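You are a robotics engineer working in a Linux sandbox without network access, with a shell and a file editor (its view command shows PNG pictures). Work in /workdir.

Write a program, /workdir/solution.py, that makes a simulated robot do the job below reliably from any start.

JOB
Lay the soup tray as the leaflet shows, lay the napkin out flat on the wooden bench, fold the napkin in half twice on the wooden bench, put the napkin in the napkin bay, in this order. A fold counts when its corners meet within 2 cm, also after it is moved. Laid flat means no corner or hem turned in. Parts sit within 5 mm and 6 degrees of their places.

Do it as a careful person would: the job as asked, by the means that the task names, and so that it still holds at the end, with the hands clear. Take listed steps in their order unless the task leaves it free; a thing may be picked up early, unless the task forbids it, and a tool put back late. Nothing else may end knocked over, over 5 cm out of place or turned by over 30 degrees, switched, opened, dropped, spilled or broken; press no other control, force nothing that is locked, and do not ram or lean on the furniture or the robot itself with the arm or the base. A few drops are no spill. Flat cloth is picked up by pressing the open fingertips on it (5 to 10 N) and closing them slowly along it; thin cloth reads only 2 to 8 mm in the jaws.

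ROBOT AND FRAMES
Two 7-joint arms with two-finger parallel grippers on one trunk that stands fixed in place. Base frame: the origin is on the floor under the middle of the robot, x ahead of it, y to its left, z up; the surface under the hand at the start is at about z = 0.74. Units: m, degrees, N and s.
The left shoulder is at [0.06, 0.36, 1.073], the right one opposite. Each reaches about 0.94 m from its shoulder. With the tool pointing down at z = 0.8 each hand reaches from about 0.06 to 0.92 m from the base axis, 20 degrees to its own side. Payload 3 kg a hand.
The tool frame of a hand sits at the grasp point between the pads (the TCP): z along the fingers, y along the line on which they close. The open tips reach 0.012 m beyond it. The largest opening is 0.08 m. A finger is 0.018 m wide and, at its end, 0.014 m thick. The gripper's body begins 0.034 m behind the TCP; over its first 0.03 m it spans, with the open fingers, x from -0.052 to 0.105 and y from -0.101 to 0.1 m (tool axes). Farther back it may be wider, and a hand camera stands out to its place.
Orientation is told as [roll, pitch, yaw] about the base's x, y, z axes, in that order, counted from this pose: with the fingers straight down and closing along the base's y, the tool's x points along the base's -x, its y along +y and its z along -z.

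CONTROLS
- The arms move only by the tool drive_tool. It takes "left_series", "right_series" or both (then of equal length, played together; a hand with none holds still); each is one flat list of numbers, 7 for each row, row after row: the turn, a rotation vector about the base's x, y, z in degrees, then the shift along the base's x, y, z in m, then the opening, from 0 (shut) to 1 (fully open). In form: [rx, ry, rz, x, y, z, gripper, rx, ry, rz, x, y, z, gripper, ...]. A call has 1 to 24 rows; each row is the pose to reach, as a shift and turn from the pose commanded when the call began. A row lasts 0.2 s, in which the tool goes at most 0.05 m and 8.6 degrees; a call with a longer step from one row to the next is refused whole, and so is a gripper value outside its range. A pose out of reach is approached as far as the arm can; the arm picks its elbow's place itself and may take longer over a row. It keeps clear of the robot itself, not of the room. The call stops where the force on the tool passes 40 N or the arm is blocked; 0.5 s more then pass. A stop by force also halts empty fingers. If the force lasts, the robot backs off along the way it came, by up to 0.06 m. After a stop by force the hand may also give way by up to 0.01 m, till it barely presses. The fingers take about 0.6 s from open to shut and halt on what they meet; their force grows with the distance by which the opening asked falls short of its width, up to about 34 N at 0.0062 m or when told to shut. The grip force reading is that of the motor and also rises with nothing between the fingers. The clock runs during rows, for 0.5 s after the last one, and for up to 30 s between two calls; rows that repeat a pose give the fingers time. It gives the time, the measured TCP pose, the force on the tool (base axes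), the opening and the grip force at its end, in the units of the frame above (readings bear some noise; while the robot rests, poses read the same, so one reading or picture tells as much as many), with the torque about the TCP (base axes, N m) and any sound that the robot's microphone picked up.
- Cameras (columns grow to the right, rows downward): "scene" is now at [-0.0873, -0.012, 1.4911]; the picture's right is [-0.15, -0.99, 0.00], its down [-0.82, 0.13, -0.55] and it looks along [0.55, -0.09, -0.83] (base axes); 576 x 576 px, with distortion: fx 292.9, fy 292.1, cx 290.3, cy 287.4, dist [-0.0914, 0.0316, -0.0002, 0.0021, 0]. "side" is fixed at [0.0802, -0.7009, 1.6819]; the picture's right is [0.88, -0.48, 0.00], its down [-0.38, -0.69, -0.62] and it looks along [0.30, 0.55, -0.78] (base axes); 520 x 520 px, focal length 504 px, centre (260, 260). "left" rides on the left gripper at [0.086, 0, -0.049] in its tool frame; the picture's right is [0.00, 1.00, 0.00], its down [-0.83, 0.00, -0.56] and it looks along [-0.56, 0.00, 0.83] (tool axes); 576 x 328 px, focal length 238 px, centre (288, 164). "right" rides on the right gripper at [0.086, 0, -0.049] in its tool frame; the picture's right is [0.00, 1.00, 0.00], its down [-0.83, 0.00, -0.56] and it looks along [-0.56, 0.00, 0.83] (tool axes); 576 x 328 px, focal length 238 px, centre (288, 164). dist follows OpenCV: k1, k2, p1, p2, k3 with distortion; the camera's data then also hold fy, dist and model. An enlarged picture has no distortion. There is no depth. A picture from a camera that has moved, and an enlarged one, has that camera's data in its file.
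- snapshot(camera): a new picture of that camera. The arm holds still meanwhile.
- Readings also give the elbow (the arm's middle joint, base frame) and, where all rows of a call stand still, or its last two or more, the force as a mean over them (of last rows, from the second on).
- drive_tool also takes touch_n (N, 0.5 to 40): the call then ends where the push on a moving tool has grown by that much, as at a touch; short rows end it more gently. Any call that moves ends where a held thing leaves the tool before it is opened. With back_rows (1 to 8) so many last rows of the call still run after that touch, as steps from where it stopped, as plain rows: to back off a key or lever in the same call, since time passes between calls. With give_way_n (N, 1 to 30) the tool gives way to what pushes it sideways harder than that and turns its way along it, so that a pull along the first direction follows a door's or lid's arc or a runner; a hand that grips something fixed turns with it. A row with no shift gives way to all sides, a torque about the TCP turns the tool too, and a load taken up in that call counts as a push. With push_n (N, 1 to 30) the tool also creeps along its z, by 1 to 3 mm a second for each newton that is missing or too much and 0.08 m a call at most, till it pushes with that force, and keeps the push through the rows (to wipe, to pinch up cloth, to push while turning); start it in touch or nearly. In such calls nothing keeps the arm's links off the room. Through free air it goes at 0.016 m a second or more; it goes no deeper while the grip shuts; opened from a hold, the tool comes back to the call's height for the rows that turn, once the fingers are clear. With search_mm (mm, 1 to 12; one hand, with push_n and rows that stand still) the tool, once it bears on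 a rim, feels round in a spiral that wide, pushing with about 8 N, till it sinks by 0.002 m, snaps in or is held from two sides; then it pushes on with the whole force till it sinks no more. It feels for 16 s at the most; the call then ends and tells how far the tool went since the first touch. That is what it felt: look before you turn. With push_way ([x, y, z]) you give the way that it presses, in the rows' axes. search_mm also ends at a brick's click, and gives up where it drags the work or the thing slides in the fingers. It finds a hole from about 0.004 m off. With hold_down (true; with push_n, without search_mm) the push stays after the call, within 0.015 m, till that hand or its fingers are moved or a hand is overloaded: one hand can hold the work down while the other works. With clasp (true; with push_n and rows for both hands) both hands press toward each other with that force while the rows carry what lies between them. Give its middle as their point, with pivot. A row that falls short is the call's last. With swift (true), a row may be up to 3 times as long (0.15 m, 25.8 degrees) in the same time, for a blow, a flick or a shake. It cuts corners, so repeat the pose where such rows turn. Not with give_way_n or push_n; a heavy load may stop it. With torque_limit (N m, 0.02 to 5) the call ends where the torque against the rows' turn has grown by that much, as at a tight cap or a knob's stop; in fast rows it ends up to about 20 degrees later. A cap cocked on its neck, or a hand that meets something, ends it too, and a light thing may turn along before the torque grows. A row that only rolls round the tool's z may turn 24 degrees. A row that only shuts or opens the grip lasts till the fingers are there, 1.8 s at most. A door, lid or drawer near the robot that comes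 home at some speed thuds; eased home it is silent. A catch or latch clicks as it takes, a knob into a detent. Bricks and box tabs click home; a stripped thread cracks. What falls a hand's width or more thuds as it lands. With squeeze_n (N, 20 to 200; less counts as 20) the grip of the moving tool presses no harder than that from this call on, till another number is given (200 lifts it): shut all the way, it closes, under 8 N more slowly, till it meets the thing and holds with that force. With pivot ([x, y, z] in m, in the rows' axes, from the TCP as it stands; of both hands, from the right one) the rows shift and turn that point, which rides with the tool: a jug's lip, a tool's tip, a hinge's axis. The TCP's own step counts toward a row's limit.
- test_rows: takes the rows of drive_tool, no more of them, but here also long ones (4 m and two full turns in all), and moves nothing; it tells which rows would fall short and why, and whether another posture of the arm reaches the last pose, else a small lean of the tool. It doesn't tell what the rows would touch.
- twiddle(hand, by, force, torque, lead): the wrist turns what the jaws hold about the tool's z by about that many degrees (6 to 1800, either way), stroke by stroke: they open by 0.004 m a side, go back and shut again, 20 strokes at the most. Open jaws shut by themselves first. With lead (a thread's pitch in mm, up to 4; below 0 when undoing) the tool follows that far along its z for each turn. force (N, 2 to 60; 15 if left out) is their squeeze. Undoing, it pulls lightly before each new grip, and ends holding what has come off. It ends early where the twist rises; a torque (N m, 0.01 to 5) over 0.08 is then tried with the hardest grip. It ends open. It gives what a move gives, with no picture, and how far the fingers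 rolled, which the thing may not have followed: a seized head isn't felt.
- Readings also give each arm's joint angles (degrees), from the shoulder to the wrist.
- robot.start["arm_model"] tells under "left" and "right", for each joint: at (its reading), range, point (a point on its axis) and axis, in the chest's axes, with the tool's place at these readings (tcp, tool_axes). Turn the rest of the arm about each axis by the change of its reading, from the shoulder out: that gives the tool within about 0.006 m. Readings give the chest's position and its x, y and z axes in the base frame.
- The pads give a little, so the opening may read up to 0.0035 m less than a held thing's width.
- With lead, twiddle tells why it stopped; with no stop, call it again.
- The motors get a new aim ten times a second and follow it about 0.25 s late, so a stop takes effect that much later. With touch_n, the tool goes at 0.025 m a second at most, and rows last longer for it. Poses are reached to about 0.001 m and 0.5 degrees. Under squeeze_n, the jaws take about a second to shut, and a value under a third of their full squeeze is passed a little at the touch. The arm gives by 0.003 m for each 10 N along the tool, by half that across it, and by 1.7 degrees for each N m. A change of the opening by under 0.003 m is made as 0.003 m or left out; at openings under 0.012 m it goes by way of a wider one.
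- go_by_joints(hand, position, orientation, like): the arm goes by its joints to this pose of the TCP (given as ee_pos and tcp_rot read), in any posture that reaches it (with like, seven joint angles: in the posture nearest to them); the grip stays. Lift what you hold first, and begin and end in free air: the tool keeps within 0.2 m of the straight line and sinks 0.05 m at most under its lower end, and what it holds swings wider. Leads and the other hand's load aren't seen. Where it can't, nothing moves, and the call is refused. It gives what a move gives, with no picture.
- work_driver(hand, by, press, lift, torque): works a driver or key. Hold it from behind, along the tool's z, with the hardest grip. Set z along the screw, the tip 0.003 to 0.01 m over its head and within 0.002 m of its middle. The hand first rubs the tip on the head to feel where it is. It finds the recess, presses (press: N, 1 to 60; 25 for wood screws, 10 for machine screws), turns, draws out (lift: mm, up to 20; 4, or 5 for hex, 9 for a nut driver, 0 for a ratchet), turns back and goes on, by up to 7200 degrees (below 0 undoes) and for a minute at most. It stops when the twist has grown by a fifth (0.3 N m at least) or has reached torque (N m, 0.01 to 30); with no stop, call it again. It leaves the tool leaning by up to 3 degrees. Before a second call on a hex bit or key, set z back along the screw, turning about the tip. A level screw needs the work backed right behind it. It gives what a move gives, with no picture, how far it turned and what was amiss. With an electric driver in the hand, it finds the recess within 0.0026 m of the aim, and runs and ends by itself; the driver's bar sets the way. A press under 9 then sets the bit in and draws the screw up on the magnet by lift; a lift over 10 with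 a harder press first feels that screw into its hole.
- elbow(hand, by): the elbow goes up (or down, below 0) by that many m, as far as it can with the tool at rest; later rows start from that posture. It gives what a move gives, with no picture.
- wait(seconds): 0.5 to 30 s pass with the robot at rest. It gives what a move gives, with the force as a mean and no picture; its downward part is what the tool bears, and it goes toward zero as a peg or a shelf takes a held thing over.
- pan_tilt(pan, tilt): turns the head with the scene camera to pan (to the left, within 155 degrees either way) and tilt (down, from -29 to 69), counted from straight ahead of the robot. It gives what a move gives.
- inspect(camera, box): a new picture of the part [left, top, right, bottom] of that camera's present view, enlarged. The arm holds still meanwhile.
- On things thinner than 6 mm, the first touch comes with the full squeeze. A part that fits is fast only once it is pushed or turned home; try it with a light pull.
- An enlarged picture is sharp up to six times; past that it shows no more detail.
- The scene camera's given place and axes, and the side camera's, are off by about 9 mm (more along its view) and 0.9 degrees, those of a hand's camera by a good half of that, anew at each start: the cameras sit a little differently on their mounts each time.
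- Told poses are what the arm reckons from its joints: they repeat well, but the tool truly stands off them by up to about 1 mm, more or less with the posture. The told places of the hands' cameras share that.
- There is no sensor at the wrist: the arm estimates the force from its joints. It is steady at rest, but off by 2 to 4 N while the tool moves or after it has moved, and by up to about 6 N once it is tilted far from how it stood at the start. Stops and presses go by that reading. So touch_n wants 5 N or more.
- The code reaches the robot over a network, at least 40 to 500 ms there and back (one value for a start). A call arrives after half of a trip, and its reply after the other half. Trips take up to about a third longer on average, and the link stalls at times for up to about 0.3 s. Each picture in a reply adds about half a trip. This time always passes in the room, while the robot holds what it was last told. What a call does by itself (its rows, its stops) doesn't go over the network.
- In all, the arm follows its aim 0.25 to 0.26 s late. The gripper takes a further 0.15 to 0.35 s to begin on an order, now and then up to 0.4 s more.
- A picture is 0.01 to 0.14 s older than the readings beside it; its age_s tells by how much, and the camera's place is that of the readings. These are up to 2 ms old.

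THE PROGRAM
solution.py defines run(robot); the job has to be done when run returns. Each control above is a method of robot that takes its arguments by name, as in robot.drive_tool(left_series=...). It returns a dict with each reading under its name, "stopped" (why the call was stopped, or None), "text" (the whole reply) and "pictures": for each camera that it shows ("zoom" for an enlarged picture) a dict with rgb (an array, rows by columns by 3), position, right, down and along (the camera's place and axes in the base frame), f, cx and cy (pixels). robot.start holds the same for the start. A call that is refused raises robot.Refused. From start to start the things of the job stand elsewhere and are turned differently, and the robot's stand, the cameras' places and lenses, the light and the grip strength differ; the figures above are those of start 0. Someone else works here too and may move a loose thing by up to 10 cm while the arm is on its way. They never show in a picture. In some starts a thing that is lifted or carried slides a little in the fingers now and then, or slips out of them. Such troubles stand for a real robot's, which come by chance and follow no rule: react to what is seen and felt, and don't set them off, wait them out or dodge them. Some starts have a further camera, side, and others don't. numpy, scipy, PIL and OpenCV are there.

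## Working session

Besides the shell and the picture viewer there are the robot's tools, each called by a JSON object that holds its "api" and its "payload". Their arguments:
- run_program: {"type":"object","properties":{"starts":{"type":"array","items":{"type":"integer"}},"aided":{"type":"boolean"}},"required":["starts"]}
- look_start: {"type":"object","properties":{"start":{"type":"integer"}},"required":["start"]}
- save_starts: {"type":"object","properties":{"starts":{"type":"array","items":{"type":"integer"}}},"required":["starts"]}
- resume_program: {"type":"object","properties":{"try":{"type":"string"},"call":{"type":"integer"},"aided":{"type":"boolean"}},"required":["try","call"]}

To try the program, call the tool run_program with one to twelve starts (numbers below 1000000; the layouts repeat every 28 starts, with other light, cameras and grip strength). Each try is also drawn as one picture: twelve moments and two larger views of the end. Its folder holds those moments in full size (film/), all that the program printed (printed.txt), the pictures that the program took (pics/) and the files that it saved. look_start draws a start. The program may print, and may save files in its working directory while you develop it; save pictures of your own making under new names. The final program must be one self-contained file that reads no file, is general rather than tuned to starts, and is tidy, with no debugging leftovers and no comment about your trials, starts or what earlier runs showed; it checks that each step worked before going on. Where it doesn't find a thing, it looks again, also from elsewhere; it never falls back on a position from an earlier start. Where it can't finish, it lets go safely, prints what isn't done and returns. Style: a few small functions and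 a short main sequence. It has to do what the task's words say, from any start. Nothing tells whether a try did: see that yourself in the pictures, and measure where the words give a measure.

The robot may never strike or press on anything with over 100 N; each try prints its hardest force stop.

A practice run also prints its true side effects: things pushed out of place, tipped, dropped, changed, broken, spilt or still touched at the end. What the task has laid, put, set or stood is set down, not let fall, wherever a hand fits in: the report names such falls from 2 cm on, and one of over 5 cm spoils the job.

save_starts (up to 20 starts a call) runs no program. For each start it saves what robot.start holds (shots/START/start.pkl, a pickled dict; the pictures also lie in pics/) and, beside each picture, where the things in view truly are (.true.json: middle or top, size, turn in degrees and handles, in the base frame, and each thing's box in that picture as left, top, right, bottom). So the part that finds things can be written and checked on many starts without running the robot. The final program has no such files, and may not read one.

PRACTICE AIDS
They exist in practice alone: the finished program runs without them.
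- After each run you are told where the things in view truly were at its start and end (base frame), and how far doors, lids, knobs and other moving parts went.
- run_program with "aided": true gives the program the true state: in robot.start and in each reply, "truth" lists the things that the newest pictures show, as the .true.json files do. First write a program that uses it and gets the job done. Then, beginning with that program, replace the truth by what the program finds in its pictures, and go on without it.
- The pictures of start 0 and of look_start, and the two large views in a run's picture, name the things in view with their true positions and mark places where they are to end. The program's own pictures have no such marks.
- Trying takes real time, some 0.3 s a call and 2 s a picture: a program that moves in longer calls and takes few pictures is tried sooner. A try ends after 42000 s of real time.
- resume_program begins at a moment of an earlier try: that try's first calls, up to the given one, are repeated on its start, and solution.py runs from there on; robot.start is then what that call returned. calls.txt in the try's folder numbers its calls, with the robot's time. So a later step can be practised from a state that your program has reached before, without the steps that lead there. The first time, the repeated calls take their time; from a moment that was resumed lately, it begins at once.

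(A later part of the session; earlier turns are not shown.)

View /workdir/view/a.png

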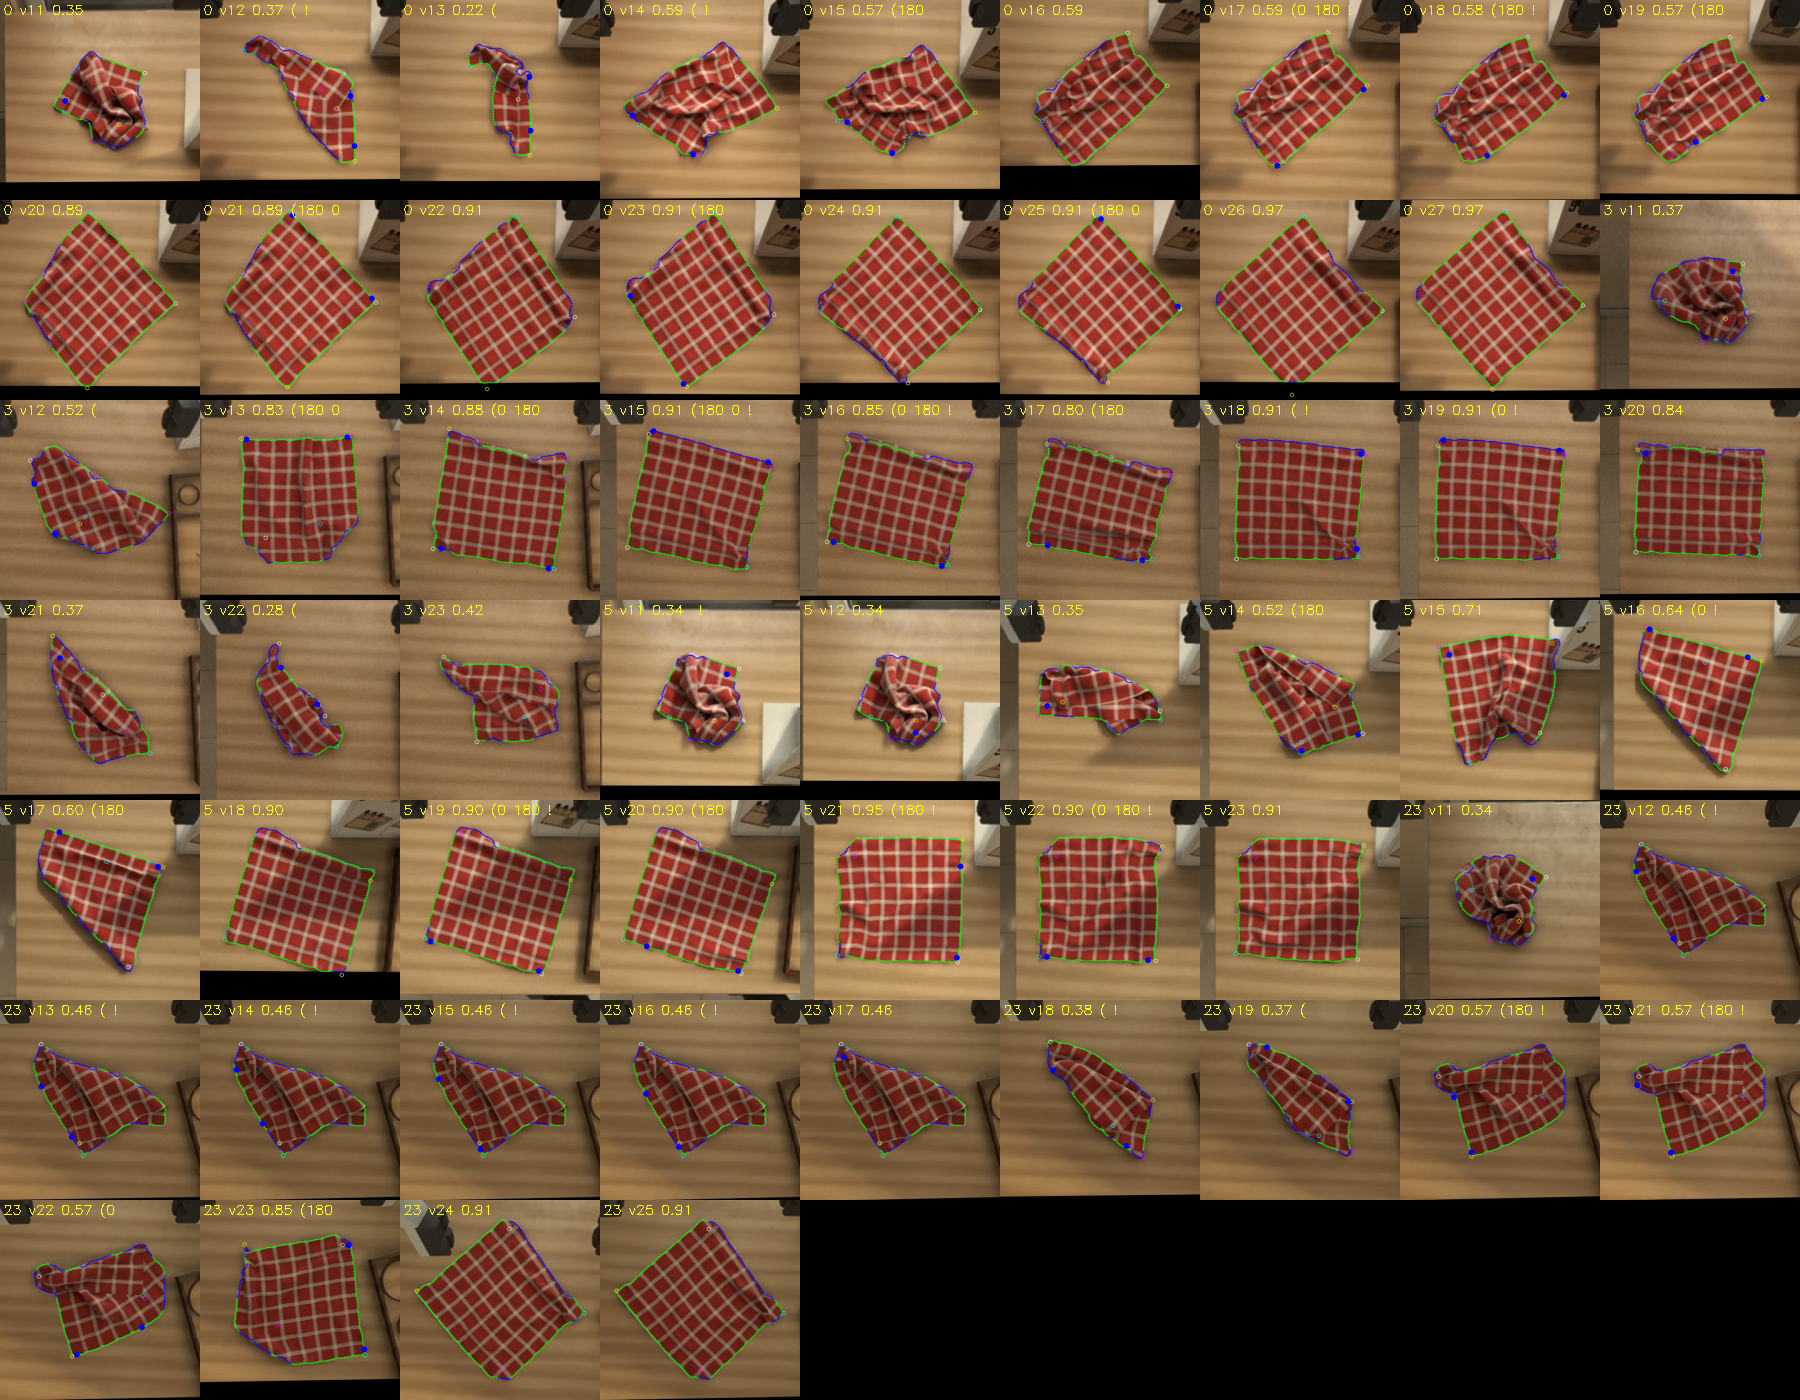

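```bash
cd /workdir; wc -l part/*.py; cat part/80_holding.py
```

```text
   68 part/10_basics.py
   98 part/20_views.py
  169 part/25_arms.py
  126 part/30_tray.py
   93 part/40_ware.py
  150 part/45_find.py
  232 part/50_bench.py
  215 part/60_laying.py
  102 part/70_napkin.py
  209 part/80_holding.py
  142 part/82_spreading.py
  175 part/85_folding.py
   15 part/90_main.py
 1794 total


# ---------------------------------------------------------------- handling the napkin

# The fingers gather a pleat that is PLEAT wide, FOOT from the hem and INSET from the corner.
PLEAT, FOOT, INSET = 0.036, 0.020, 0.011
HANG = SIDE - PLEAT - FOOT + 0.035
STANDBY = (np.array([0.38, -0.18, 1.03]), tool(60))
KNOB = dict(tilt=20, push=12, bias=0, aim=0.012)  # DEV


def fingertips(xy, z, rotation, way=0, tilt=0):
    """The pose with the fingertips z above this place of the bench and the hand leant by tilt towards way."""
    rotation = turn(at(towards(way + 90), 0), tilt) @ rotation
    return at(xy, BENCH + z) - 0.012 * rotation[:, 2], rotation


class Hold:
    """Both hands at a hem, half a span from its middle. line runs from right to left hand, way out over the hem."""

    def __init__(self, middle, line, side, half):
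        self.middle, self.line, self.side, self.half, self.way = np.asarray(middle), line, side, half, line + 90 * side
        self.ends = dict(zip(HANDS, middle + half * np.outer([1, -1], towards(line))))

    @classmethod
    def between(cls, a, b, inset=0.0):
        """The hold on the hem from a to b that has the cloth on its left."""
        line = (heading(b - a) + 22) % 180 - 22
        return cls((a + b) / 2, line, -np.sign(towards(line) @ (b - a)), distance(a, b) / 2 - inset)

    def to(self, middle, line):
        return Hold(middle, line, self.side, self.half)

    def corners(self):
        return dict(zip(HANDS, self.middle + (self.half + INSET) * np.outer([1, -1], towards(self.line))))

    def poses(self, out=0.0, z=0.0, tilt=0, opening=0.0):
        """The inner fingers behind the pleat, or so far out from there. The hands lean apart for room and reach."""
        poses = {}
        for hand, outward in zip(HANDS, (self.line, self.line + 180)):
            xy = self.ends[hand] + (out + opening / 2 - PLEAT - FOOT) * towards(self.way)
            lean = max(15 * ramp(self.half, 0.11, 0.06), 20 * ramp(distance(xy, SHOULDER[hand]), 0.765, 0.83))
            pose = fingertips(xy - 0.009 * min(lean / 10, 1) * towards(outward), z + 0.009 * np.sin(np.radians(lean)),
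                              tool(outward + 180, -lean), self.way, tilt)
            poses[hand] = eased(hand, *pose) if z > 0.05 else pose
        return poses

    def __str__(self):  # DEV
        return _fmt((self.middle, float(self.line), int(self.side), self.half))  # DEV


def effort(relief, poses):
    """The cost of pressing in these poses: by room, by reach, and by how cramped it is near the left shoulder."""
    cost = 0
    for hand, (position, rotation) in poses.items():
        strained, near = strain(hand, position, rotation), distance(position - 0.207 * rotation[:, 2], SHOULDER["left"])
        cost += relief.crowding(hand_points(PLEAT) @ rotation.T + position) + 1.5 * strained ** 2 + 40 * max(strained - 0.9, 0)
        cost += 50 * max(0.43 - near, 0) if hand == "left" else 150 * max(0.34 - near, 0)
    return cost


def crossing(hold, out=0.0):
    """The cost of the right arm's coming near the left one, with the hands so far out from this hold."""
    x, y = hold.middle + (out - PLEAT - FOOT) * towards(hold.way)
    excess = [(y - 0.26 - 0.0042 * hold.line) / 0.025, (x - 0.56 - 0.006 * hold.line) / 0.03, (20 - hold.line) / 20, (hold.line - 120) / 20]
    return np.sum(np.maximum(excess, 0) ** 2)


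def hold_effort(relief, hold):
    return effort(relief, hold.poses(z=0.008, opening=PLEAT)) + crossing(hold)


def hang_effort(hold, out):
    """The cost of holding the napkin up so far out from this hold."""
    stretched = max(stretch(hand, *pose) for hand, pose in hold.poses(out, HANG).items())
    return 40 * max(stretched - 0.75, 0) + crossing(hold, out) / 2


def is_free(bench, relief, points, margin):
    """Whether all these places are on the bare bench."""
    on_bench = (points[:, 0] > bench.front + margin) & (points[:, 1] < bench.left - margin)
    return on_bench.all() and relief.grown[(-1, *cells(points))].max() < BENCH + 0.005


def survey(bench):
    """The places where the napkin can be spread: for each, {way: (cost, hold)} for the hems that face these ways."""
    relief, squares = bench.relief(), []
    points = box((-0.155, -0.155, 0), (0.155, 0.155, 0), 0.03)
    for x, y, slope in itertools.product(np.arange(0.18, 0.4, 0.025), np.arange(0.18, 0.46, 0.025), range(0, 90, 10)):
        middle = np.array([bench.front + x, bench.left - y])
        if is_free(bench, relief, on_tray([*middle, slope], points), 0.015):
            holds = {way: Hold.between(*(middle + SIDE / 2 ** 0.5 * towards(way + a) for a in (-45, 45)), INSET)
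                     for way in range(slope, 360, 90)}
            squares.append({way: (hold_effort(relief, hold), hold) for way, hold in holds.items()})
    require(squares, "there is no room on the bench for the napkin")
    return squares


def holding(arms):
    return [hand for hand in HANDS if 0.0006 < arms.width(hand) < 0.012 and arms.opening[hand] == 0]


def hover(bench, poses, opening):
    """Bring the hands to these poses from above, one after the other and each in its natural posture."""
    arms, middle = bench.arms, np.mean([position for position, _ in poses.values()], axis=0)
    for hand, (position, rotation) in poses.items():
        above = eased(hand, at(position + 0.05 * unit(position - middle), BENCH + 0.17), rotation)
        bench.travel(hand, *above, opening)
        arms.repose(hand, *above)
    lower = {hand: (at(position, max(position[2], BENCH + 0.06)), rotation) for hand, (position, rotation) in poses.items()}
    require(not arms.go(lower, poses, hold=1), "the hands cannot get to the napkin")


def press(arms, hands, push=7):
    """Let the fingertips sink from just above the cloth till they bear on it."""
    for rows in (5, 3, 3, 3, 3):
        before = [arms.pose(hand)[0][2] for hand in hands]
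        arms.go({hand: () for hand in hands}, rows=rows, push_n=7)
        if all(z - arms.pose(hand)[0][2] < 0.0015 or arms.state[hand + "_contact_force"][2] > 6 for z, hand in zip(before, hands)):
            break
    if push > 7:
        arms.go({hand: () for hand in hands}, rows=4, push_n=push)


def work_fingers(arms, hands, opening, outward, push=7):
    """Open or close the fingers slowly while they press; with outward, only the finger on that side moves."""
    goal = {hand: (arms.pose(hand)[0] + at((opening - arms.opening[hand]) / 2 * outward, 0), None, opening) for hand in hands}
    arms.go(goal, rows=10, hold=2 * (opening > 0.012), push_n=push)


def pinch(arms, hands, outward):
    """Press the open fingertips on the cloth, close them slowly along it and grip what they have gathered."""
    press(arms, hands)
    work_fingers(arms, hands, 0.008, outward)
    arms.go({hand: (arms.pose(hand)[0] + 0.001 * UP, None, 0.0) for hand in hands}, hold=2)
    if any(arms.state[hand + "_grip_force"] < 15 for hand in hands):
        arms.go({hand: (arms.pose(hand)[0] + 0.002 * UP,) for hand in hands}, hold=3)
    note_cloth(arms, "pinched")  # DEV
    require(holding(arms) == list(hands), "the fingers missed the napkin")


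def withdraw(bench):
    """Set down any cloth that is still held, open the fingers, and take the hands up and the right one away."""
    arms, relief, held = bench.arms, bench.relief(), holding(bench.arms)
    if held:
        poses = {hand: arms.pose(hand) for hand in held}
        drop = -max(relief.rise(hand_points(PLEAT) @ r.T + p)[1] for p, r in poses.values()) - 0.006
        arms.go({hand: (position - max(drop, 0) * UP,) for hand, (position, _) in poses.items()}, step=0.03)
        arms.go({hand: (None, None, 0.03) for hand in held}, rows=3)
    low = {hand: arms.pose(hand) for hand in HANDS if arms.pose(hand)[0][2] < BENCH + 0.08}
    if low:
        arms.go({hand: (at(position, BENCH + 0.09) - 0.02 * rotation[:, 2],) for hand, (position, rotation) in low.items()}, rows=3)
    if arms.pose("right")[0][1] > STANDBY[0][1] + 0.02:
        bench.travel("right", *STANDBY)


def aim_at_corners(bench, hold):
    """The hold on the two corners that the hands' cameras show about at those of this one."""
    corners = [Sheet(bench.look(hand), xy, BENCH + 0.001).corner_near(xy, (hold.way, heading(xy - hold.middle)))
               for hand, xy in hold.corners().items()]
    note_corners(hold, corners)  # DEV
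    require(all(corner is not None for corner in corners), "the napkin's corners are not where they should be")
    return Hold((corners[0] + corners[1]) / 2, heading(corners[0] - corners[1]), hold.side, distance(*corners) / 2 - INSET)


def take(arms, hold):
    """Pinch up a pleat behind the hem with both hands, from just above it."""
    require(not arms.go(hold.poses(z=0.012, opening=PLEAT), hold=1), "the hands cannot get to the napkin")
    pinch(arms, HANDS, towards(hold.way))


def carrying(hold, end, out):
    """The poses that lift the napkin till it hangs free, and bring it so far out from where the hold is to end."""
    start, goal = hold.middle - 0.08 * towards(hold.way), end.middle + out * towards(end.way)
    shares = np.linspace(0, 1, int(max(abs(end.line - hold.line) / 15, distance(start, goal) / 0.08)) + 2)
    return [hold.poses(z=0.04)] + [end.to(start + s * (goal - start), hold.line + s * (end.line - hold.line)).poses(z=HANG) for s in shares]


def choose_end(arms, hold, ends, out):
    """The first of these ends to which the arms, now above the hold, can carry the napkin by way of so far out."""
    tried = []
    for end in ends:
        if len(tried) < 12 and all(distance(end.middle, other.middle) > 0.04 or abs(end.line - other.line) > 15 for other in tried):
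            tried.append(end)
            if arms.can_follow([hold.poses(z=0.005), *carrying(hold, end, out), end.poses(out / 2, 0.15), end.poses(z=0.005)]):
                note("lay", str(end), len(tried))  # DEV
                return end
    raise Unfinished("the arms cannot lay the napkin from this hold")


def carry(arms, hold, end, out):
    """Carry the napkin to where it is laid from; if that fails, take it back over where it lay."""
    stopped = arms.go(*carrying(hold, end, out), step=0.04, hold=3)
    note_cloth(arms, "hang")  # DEV
    if stopped or holding(arms) != list(HANDS):
        arms.go(*carrying(hold, end, out)[1::-1], step=0.04)
        raise Unfinished("the napkin could not be carried")


def set_down(arms, end):
    """Set the held hem down with its foot outwards, and draw the pleat flat again with the outer fingers."""
    tilt = -KNOB["tilt"]
    stopped = arms.go(end.poses(-0.008, 0.032, tilt), end.poses(0, 0.022, tilt), end.poses(0, 0.011, tilt), end.poses(0, 0.007, -KNOB["bias"]), step=0.02, hold=1)
    note_snap(arms, "low")  # DEV
    require(not stopped and holding(arms) == list(HANDS), "the napkin could not be set down")
    press(arms, HANDS, KNOB["push"])
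    note_snap(arms, "down", end)  # DEV
    work_fingers(arms, HANDS, PLEAT + 0.004, towards(end.way), KNOB["push"])
    note_snap(arms, "opened", end)  # DEV
```

```bash
cd /workdir; cat part/82_spreading.py part/85_folding.py
```

```text
# ---------------------------------------------------------------- spreading the napkin

def sides_of(corners):
    return np.linalg.norm(np.roll(corners, -1, 0) - corners, axis=1)


def is_flat(sheet):
    """Whether the whole napkin shows, with all four corners out."""
    if sheet.share < 0.9:
        return False
    corners = sheet.corners(90)
    gaps = np.linalg.norm(corners[:, None] - sheet.outline, axis=2).min(1)
    note("flat?", sheet.share, sides_of(corners), gaps, sheet.hems().mean())  # DEV
    return sheet.share > 0.94 and sides_of(corners).min() > 0.93 * SIDE and gaps.max() < 0.011 and sheet.hems().mean() > 0.8


def choose_hold(bench, sheet, failed, last):
    """The best hold on one hem: wide, at corners, and rather not on the hem that was held last.

    Returns it and the ways, counted from its line, that the corners in it face; or None.
    """
    relief, points, count = bench.relief(), sheet.outline.copy(), len(sheet.outline)
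    is_tip = np.zeros(count, bool)
    for k, point in sheet.tips().items():
        points[np.arange(k - 2, k + 3) % count], is_tip[np.arange(k - 2, k + 3) % count] = point, True
    first, steps = (index.ravel() for index in np.mgrid[0:count, 36:min(count // 2, 82) + 1])
    final = (first + steps) % count
    a, b = points[first], points[final]
    chords, along = np.linalg.norm(b - a, axis=1), unit(b - a)
    inward = along[:, ::-1] * [-1, 1]
    sums = np.cumsum(np.tile(np.maximum(sheet.hems(), 0.65 * sheet.grain()), 2))
    score = ramp((sums[first + steps - 5] - sums[first + 5]) / (steps - 10), 0.35, 0.9)
    score *= (0.004 * steps < 1.04 * chords) & (chords < 1.03 * SIDE)
    for end, index, way in ((a, first, 1), (b, final, -1)):
        score *= (unit(points[(index + 6 * way) % count] - end) * way * along).sum(1) > 0.93
        for depth in (0.012, PLEAT + FOOT + 0.008):
            score *= sheet.sample(sheet.mask, end + 0.008 * way * along + depth * inward) > 0
    score *= chords + 0.07 * is_tip[first] * (is_tip[final] | (along @ towards(68) > 0)) + 0.07 * is_tip[final]
    if last is not None:
        score *= np.where(inward @ towards(last.way) < -0.8, 0.55, 1)
    for hold in failed:
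        score *= (np.linalg.norm((a + b) / 2 - hold.middle, axis=1) > 0.025) | (abs(chords / 2 - INSET - hold.half) > 0.02)
    best, seen = (0.035, None), set()
    for k in np.argsort(-score)[:np.count_nonzero(score)]:
        if score[k] > best[0] and (key := (first[k] // 3, final[k] // 3)) not in seen:
            seen.add(key)
            hold = Hold.between(a[k], b[k], INSET)
            if is_free(bench, relief, np.array([a[k], b[k]]), 0.005) and (value := score[k] * (1 - hold_effort(relief, hold) / 16)) > best[0]:
                best = value, (hold, [90 + 90 * side * hold.side for side, index in ((-1, first[k]), (1, final[k])) if is_tip[index]])
    note("choice", best[0], best[1] and (str(best[1][0]), best[1][1], hold_effort(relief, best[1][0])), is_tip.sum() // 5)  # DEV
    return best[1]


def plan_lay(relief, squares, hold, corners):
    """Where this hold may end, best first, so that the hem wanted next is within reach: that at a held corner, if only one is held."""
    options, wide = [], hold.half > 0.12
    places = [(np.cos(np.radians(corners[0])), 0), (0, 5), (-1, 8)] if len(corners) == 1 else [(0, 0), (-1, 3)]
    for hems in squares:
        for way, (cost, hem) in hems.items():
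            beside = min(hems[round(hem.line + a) % 360][0] for a in corners or (0, 180))
            later = 0.3 * min(hems[(way + 180) % 360][0], 12) + 0.1 * min(beside, 12) if wide else 0.6 * min(beside, 16)
            for shift, extra in places[:1 if wide else 3] if hem.side == hold.side and cost < 25 else ():
                end = hold.to(hem.middle + shift * (hem.half - hold.half) * towards(hem.line), hem.line)
                options.append((hold_effort(relief, end) + hang_effort(end, -HANG) + later + extra, end))
    options.sort(key=lambda option: option[0])
    note("ends", [(str(e), c) for c, e in options[:1]])  # DEV
    return [end for cost, end in options if cost < 25]


def lay_by_two(bench, hold, ends):
    """Lift the napkin by its hem and draw it out on the bench. Returns where the hold ended."""
    arms = bench.arms
    hover(bench, hold.poses(z=0.045, opening=PLEAT), PLEAT)
    end = choose_end(arms, hold, ends, -HANG)
    take(arms, hold)
    carry(arms, hold, end, -HANG)
    arms.go(*(end.poses(-0.015 - 1.08 * (z - 0.02), z) for z in np.linspace(HANG - 0.035, 0.05, 4)), step=0.04)
    set_down(arms, end)
    return end


def choose_pinch(bench, sheet, failed):
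    """The left hand's pose for a pinch at a corner of the cloth, or else at its edge."""
    def cost(option):
        xy, extra, pose = option
        return effort(relief, {"left": pose}) + extra - 10 * distance(xy, sheet.middle) + 8 * sum(distance(xy, p) < 0.02 for p in failed)

    relief, tips, options = bench.relief(), sheet.tips(), []
    for k in [*tips, *range(0, len(sheet.outline), 6)]:
        xy = sheet.outline[k] + 0.028 * sheet.inward[k]
        if sheet.sample(sheet.mask, xy + 0.012 * towards(np.arange(0, 360, 60)).T).all() and xy[0] > bench.front + 0.03 and xy[1] < bench.left - 0.03:
            z, bearing = 0.016 + 0.008 * bench.is_on_tray(xy), heading(xy - SHOULDER["left"][:2])
            options += [(xy, 4 * (k not in tips) + abs(lean) / 20, fingertips(xy, z, tool(bearing + yaw, lean)))
                        for yaw, lean in ((0, 0), (-60, 0), (-120, 0), (60, 0), (0, -12), (0, -20), (-170, 20), (-170, 30))]
    require(options, "the napkin lies where it cannot be picked up")
    note("by one", min(map(cost, options)), min(options, key=cost)[:2])  # DEV
    return min(options, key=cost)[2]


def lay_by_one(bench, pose, middle):
    """Lift the napkin with the left hand and draw it out aslant over this middle."""
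    arms, way, length = bench.arms, 50, 0.39
    end = middle + 0.18 * towards(way)
    hover(bench, {"left": pose}, 0.04)
    pinch(arms, ["left"], np.zeros(2))
    lift = [(pose[0] + 0.1 * UP, pose[1]), (at(pose[0][:2] + 0.3 * (middle - pose[0][:2]), BENCH + length + 0.05), pose[1])]
    slope = [fingertips(end - z * towards(way), z, tool(way - 90)) for z in (length + 0.02, 0.3, 0.2, 0.1, 0.008)]
    stopped = arms.go(*({"left": eased("left", *step)} for step in lift + slope[:1]), step=0.04, hold=2)
    require(not stopped and not arms.go(*({"left": eased("left", *step)} for step in slope[1:]), step=0.04), "the napkin could not be carried")
    press(arms, ["left"])
    work_fingers(arms, ["left"], 0.04, np.zeros(2))


def spread(bench, squares, near):
    """Lay the napkin out again and again, each time by a longer stretch of hem, till it lies flat."""
    best = min(squares, key=lambda hems: sum(min(cost, 10) for cost, _ in hems.values()))
    middle, holds, pinches, last, most, stalled = np.mean([hold.middle for _, hold in best.values()], axis=0), [], [], None, 0, 0
    for _ in range(20):
        sheet = look_at_napkin(bench, near)
        if is_flat(sheet):
            return sheet
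        require(_D["sim"] < _D.get("limit", 1e9), "out of practice time")  # DEV
        most, stalled = (sheet.share, 0) if sheet.share > most + 0.05 else (most, stalled + 1)
        choice = choose_hold(bench, sheet, holds[-3:], last) if stalled < 5 else None
        try:
            if choice:
                holds.append(choice[0])
                last = lay_by_two(bench, choice[0], plan_lay(bench.relief(), squares, *choice))
                holds, pinches = [], []
            else:
                pose = choose_pinch(bench, sheet, pinches)
                pinches.append(pose[0])
                lay_by_one(bench, pose, middle)
                holds, pinches, last, most = [], [], None, 0
            near = middle
        except Unfinished as trouble:
            note("TROUBLE", trouble)  # DEV
            near = sheet.middle
        withdraw(bench)
    raise Unfinished("the napkin could not be laid flat")


# ---------------------------------------------------------------- folding the napkin

# A folded napkin is taken by its faces where it juts out over the bench's left edge, ASIDE from its corners.
JUT, ASIDE = 0.024, 0.055


def plan_fold(relief, squares, corners):
    """The hem by which the flat napkin is best taken, and where it may end on the opposite one, best first."""
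    ends = [(cost + hang_effort(end, -0.12) + abs(end.line - 90) / 6 + 20 * abs(end.poses()["left"][0][0] - 0.52), end)
            for hems in squares for cost, end in hems.values() if cost < 15]
    ends.sort(key=lambda option: option[0])
    holds = [Hold.between(corners[k - 1], corners[k], INSET) for k in range(4)]
    hold = min(holds, key=lambda hold: hold_effort(relief, hold) + next((cost for cost, end in ends if end.side == hold.side), 99))
    return hold, [end for _, end in ends if end.side == hold.side]


def fold_once(bench, squares, sheet):
    """Lift the flat napkin by two corners, lay half of it down, and bring them back onto the other two.

    Returns the strip and the way that its open edge faces.
    """
    arms, reach = bench.arms, PLEAT + FOOT
    hold, ends = plan_fold(bench.relief(), squares, sheet.corners(90))
    note("fold 1", str(hold), hold_effort(bench.relief(), hold), str(ends[0]), hold_effort(bench.relief(), ends[0]))  # DEV
    hover(bench, hold.poses(z=0.045, opening=PLEAT), PLEAT)
    hold = aim_at_corners(bench, hold)
    taut = Hold(hold.middle, hold.line, hold.side, min(hold.half + 0.003, SIDE / 2 - INSET))
    end = choose_end(arms, hold, [taut.to(end.middle, end.line) for end in ends], reach + 0.07)
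    take(arms, hold)
    carry(arms, hold, end, reach + 0.07)
    arms.go(end.poses(reach + 0.01, SIDE - reach - 0.017), end.poses(reach - 0.175, SIDE - reach - 0.162), step=0.03)
    arms.go(end.poses(reach - 0.15, 0.11), end.poses(-0.04, 0.06), step=0.03, hold=2)
    note_cloth(arms, "half")  # DEV
    lower = aim_at_corners(bench, end)
    end = end.to(lower.middle + KNOB["aim"] * towards(lower.way), lower.line)
    set_down(arms, end)
    withdraw(bench)
    strip = look_at_napkin(bench, end.middle - SIDE / 4 * towards(end.way), 0.33)
    corners = strip.corners(end.way + 90)
    note("strip", sides_of(corners), (corners[:2] - lower.middle) @ towards(lower.way), strip.share)  # DEV
    note_fold(1)  # DEV
    require(np.all(abs(sides_of(corners) - [SIDE, SIDE / 2, SIDE, SIDE / 2]) < 0.017), "the first fold is not even")
    return strip, end.way


def slide(bench, start, end, spin):
    """Press the open left fingertips on the napkin and draw it along, turning it by spin."""
    arms = bench.arms
    hover(bench, {"left": fingertips(start, 0.014, tool(-spin / 2))}, 0.05)
    press(arms, ["left"])
    z = arms.pose("left")[0][2]
    arms.go({"left": (at(end, z), tool(spin / 2))}, rows=int(max(distance(start, end) / 0.012, abs(spin) / 4)) + 1, hold=2, push_n=7)
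    withdraw(bench)


def bring_to_edge(bench, sheet, way):
    """Slide the napkin till its side that faces way juts out. Returns its corners, those of that side first and as if level."""
    corners = sheet.corners(way + 90)
    lengths = sides_of(corners)[[3, 1], None]
    for _ in range(6):
        along = unit((corners[:2] - corners[:1:-1]).sum(0))
        corners[:2] = corners[:1:-1] + lengths * along
        front, spin = corners[:2].mean(0), (270 - heading(along)) % 360 - 180
        note("edge", front[1] - bench.left, spin, corners)  # DEV
        if abs(front[1] - bench.left - JUT) < 0.005 and abs(spin) < 7:
            return corners
        start = front - 0.07 * along
        end = np.array([np.clip(start[0], 0.5, 0.6), bench.left + JUT - 0.07])
        slide(bench, start, end, spin)
        corners = look_at_napkin(bench, end + [0, 0.07 - lengths.mean() / 2], 0.2 + lengths.mean() / 2.3).corners(180)
    raise Unfinished("the napkin could not be brought to the bench's edge")


def take_by_faces(bench, corners, side):
    """Grip the drooping side from below and above, near its far (side 1) or near corner. Returns where the fingertips are."""
    arms, along = bench.arms, unit((corners[:2] - corners[:1:-1]).sum(0))
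    way, xy = heading(along), corners[int(side < 0)] + side * ASIDE * unit(corners[1] - corners[0])
    xy += along * (bench.left + 0.004 - xy[1]) / along[1]

    def jaws(out, z, opening):
        return {"left": (*fingertips(xy + (out - opening / 4) * along, z + 0.433 * opening, tool(way - 90), way, 60), opening)}

    bench.travel("left", *jaws(0.08, 0.07, 0.07)["left"])
    require(not arms.go(jaws(0.06, -0.034, 0.07), jaws(0, -0.034, 0.07), step=0.03, hold=1), "the hand cannot get to the bench's edge")
    arms.go(jaws(0, -0.002, 0.04), jaws(0, 0, 0.008), rows=4)
    arms.shut(["left"])
    note_snap(arms, "face", None, ["left"])  # DEV
    require(holding(arms) == ["left"], "the fingers missed the napkin")
    return xy


def let_slip(bench, pose):
    """Open the fingers wide under the napkin's edge and draw them away along their length."""
    bench.arms.go({"left": (*pose, 0.046)}, rows=4, hold=2)
    note_cloth(bench.arms, "open")  # DEV
    bench.arms.go({"left": (pose[0] - 0.03 * pose[1][:, 2], pose[1])}, step=0.012, hold=1)
    withdraw(bench)


def fold_again(bench, strip, side):
    """Take the strip's left end by its faces and roll it over onto its right end."""
    arms, corners = bench.arms, bring_to_edge(bench, strip, 90)
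    start, back = take_by_faces(bench, corners, side), unit((corners[:1:-1] - corners[:2]).sum(0))
    way, end = heading(back), 2 * (corners.mean(0) - start) @ back - 0.002
    arc = [fingertips(start + run * back, z, tool(way + 90), way, tilt) for run, z, tilt in (
        (0.01, 0.02, -56), (0.04, 0.05, -25), (0.09, 0.07, 10), (0.14, 0.07, 35), (0.2, 0.055, 40), (end, 0.035, 40))]
    note("arc", bench.relief().crowding(hand_points(0.046) @ arc[-1][1].T + arc[-1][0]))  # DEV
    stopped = arms.go(*({"left": pose} for pose in arc), step=0.02, hold=1)
    note_snap(arms, "turned", None, ["left"])  # DEV
    require(not stopped and holding(arms) == ["left"], "the napkin could not be turned over")
    let_slip(bench, arc[-1])
    quarter = look_at_napkin(bench, corners.mean(0) + SIDE / 4 * back, 0.26)
    note("quarter", sides_of(quarter.corners(90)), quarter.share)  # DEV
    note_fold(2)  # DEV
    require(np.all(abs(sides_of(quarter.corners(90)) - SIDE / 2) < 0.017), "the second fold is not even")
    return quarter


def plan_bay(bench, hang, aside):
    """The poses that lay the napkin into the bay; it hangs so far below the fingers, so far to one side."""
    def poses(way, yaw, tilt):
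        end = on_tray(bench.tray, BAY) + (hang - SIDE / 4 - 0.004) * towards(way) + aside * towards(yaw)
        steps = [(-hang + 0.005, 0.27), (-hang + 0.005, hang + 0.02), (-hang + 0.012, hang - 0.005), (-hang / 2 + 0.01, hang / 2 + 0.012),
                 (0, 0.025 + max(tilt, 0) / 2000)]
        return [fingertips(end + run * towards(way), z + FLOOR - BENCH, tool(yaw), way, tilt) for run, z in steps]

    def cost(option):
        way = poses(*option)
        strained = max(strain("left", *pose) for pose in way[1:])
        crowding = max(relief.crowding(hand_points(0.046) @ rotation.T + position) for position, rotation in way[2:])
        return crowding + 1.5 * strained ** 2 + 40 * max(strained - 0.9, 0) + (40 - option[2]) / 8

    relief = bench.relief()
    options = [(way, way + a, tilt) for way in bench.tray[2] + np.arange(0, 360, 90) for a in (-90, 90) for tilt in (40, 33, 26, 18, 10, 0, -12)]
    note("bay", min(options, key=cost), min(map(cost, options)))  # DEV
    return poses(*min(options, key=cost))


def put_in_bay(bench, quarter, side):
    """Take the folded napkin by its faces next to its corners, and lay it into the bay."""
    arms, corners = bench.arms, bring_to_edge(bench, quarter, 90 - 90 * side)
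    start = take_by_faces(bench, corners, side)
    way = heading((corners[:2] - corners[:1:-1]).sum(0))
    poses = plan_bay(bench, (start - corners[2:].mean(0)) @ towards(way), (start - corners.mean(0)) @ towards(way - 90))
    lift = [fingertips(start - back * towards(way), z, tool(way - 90), way, tilt) for back, z, tilt in ((0.005, 0.03, 50), (0.08, 0.12, 15), (0.12, 0.27, 0))]
    arms.go(*({"left": pose} for pose in lift), step=0.025)
    bench.travel("left", *eased("left", *poses[0]))
    stopped = arms.go({"left": poses[1]}, step=0.035, hold=3) or arms.go(*({"left": pose} for pose in poses[2:]), step=0.015, hold=1)
    note_snap(arms, "in bay", None, ["left"])  # DEV
    require(not stopped and holding(arms) == ["left"], "the napkin could not be carried")
    let_slip(bench, poses[-1])
    sheet = look_at_napkin(bench, on_tray(bench.tray, BAY), 0.26)
    note("laid", sides_of(sheet.corners(bench.tray[2])), abs(in_tray(bench.tray, sheet.outline) - BAY).max(0))  # DEV
    note_fold(3)  # DEV
    require(abs(in_tray(bench.tray, sheet.outline) - BAY).max() < 0.103, "the napkin is not in its bay")


def serve_napkin(bench):
    """Spread, fold and put away the napkin; whatever does not come out well is begun anew."""
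    squares, near = survey(bench), (0.8, bench.left - 0.2)
    for _ in range(6):
        sheet = spread(bench, squares, near)
        note_fold(0)  # DEV
        try:
            strip, way = fold_once(bench, squares, sheet)
            side = np.sign(towards(way)[0])
            bench.rest("right")
            return put_in_bay(bench, fold_again(bench, strip, side), side)
        except Unfinished as trouble:
            note("TROUBLE", trouble)  # DEV
            withdraw(bench)
            near = sheet.middle
    raise Unfinished("the napkin could not be folded evenly")
```

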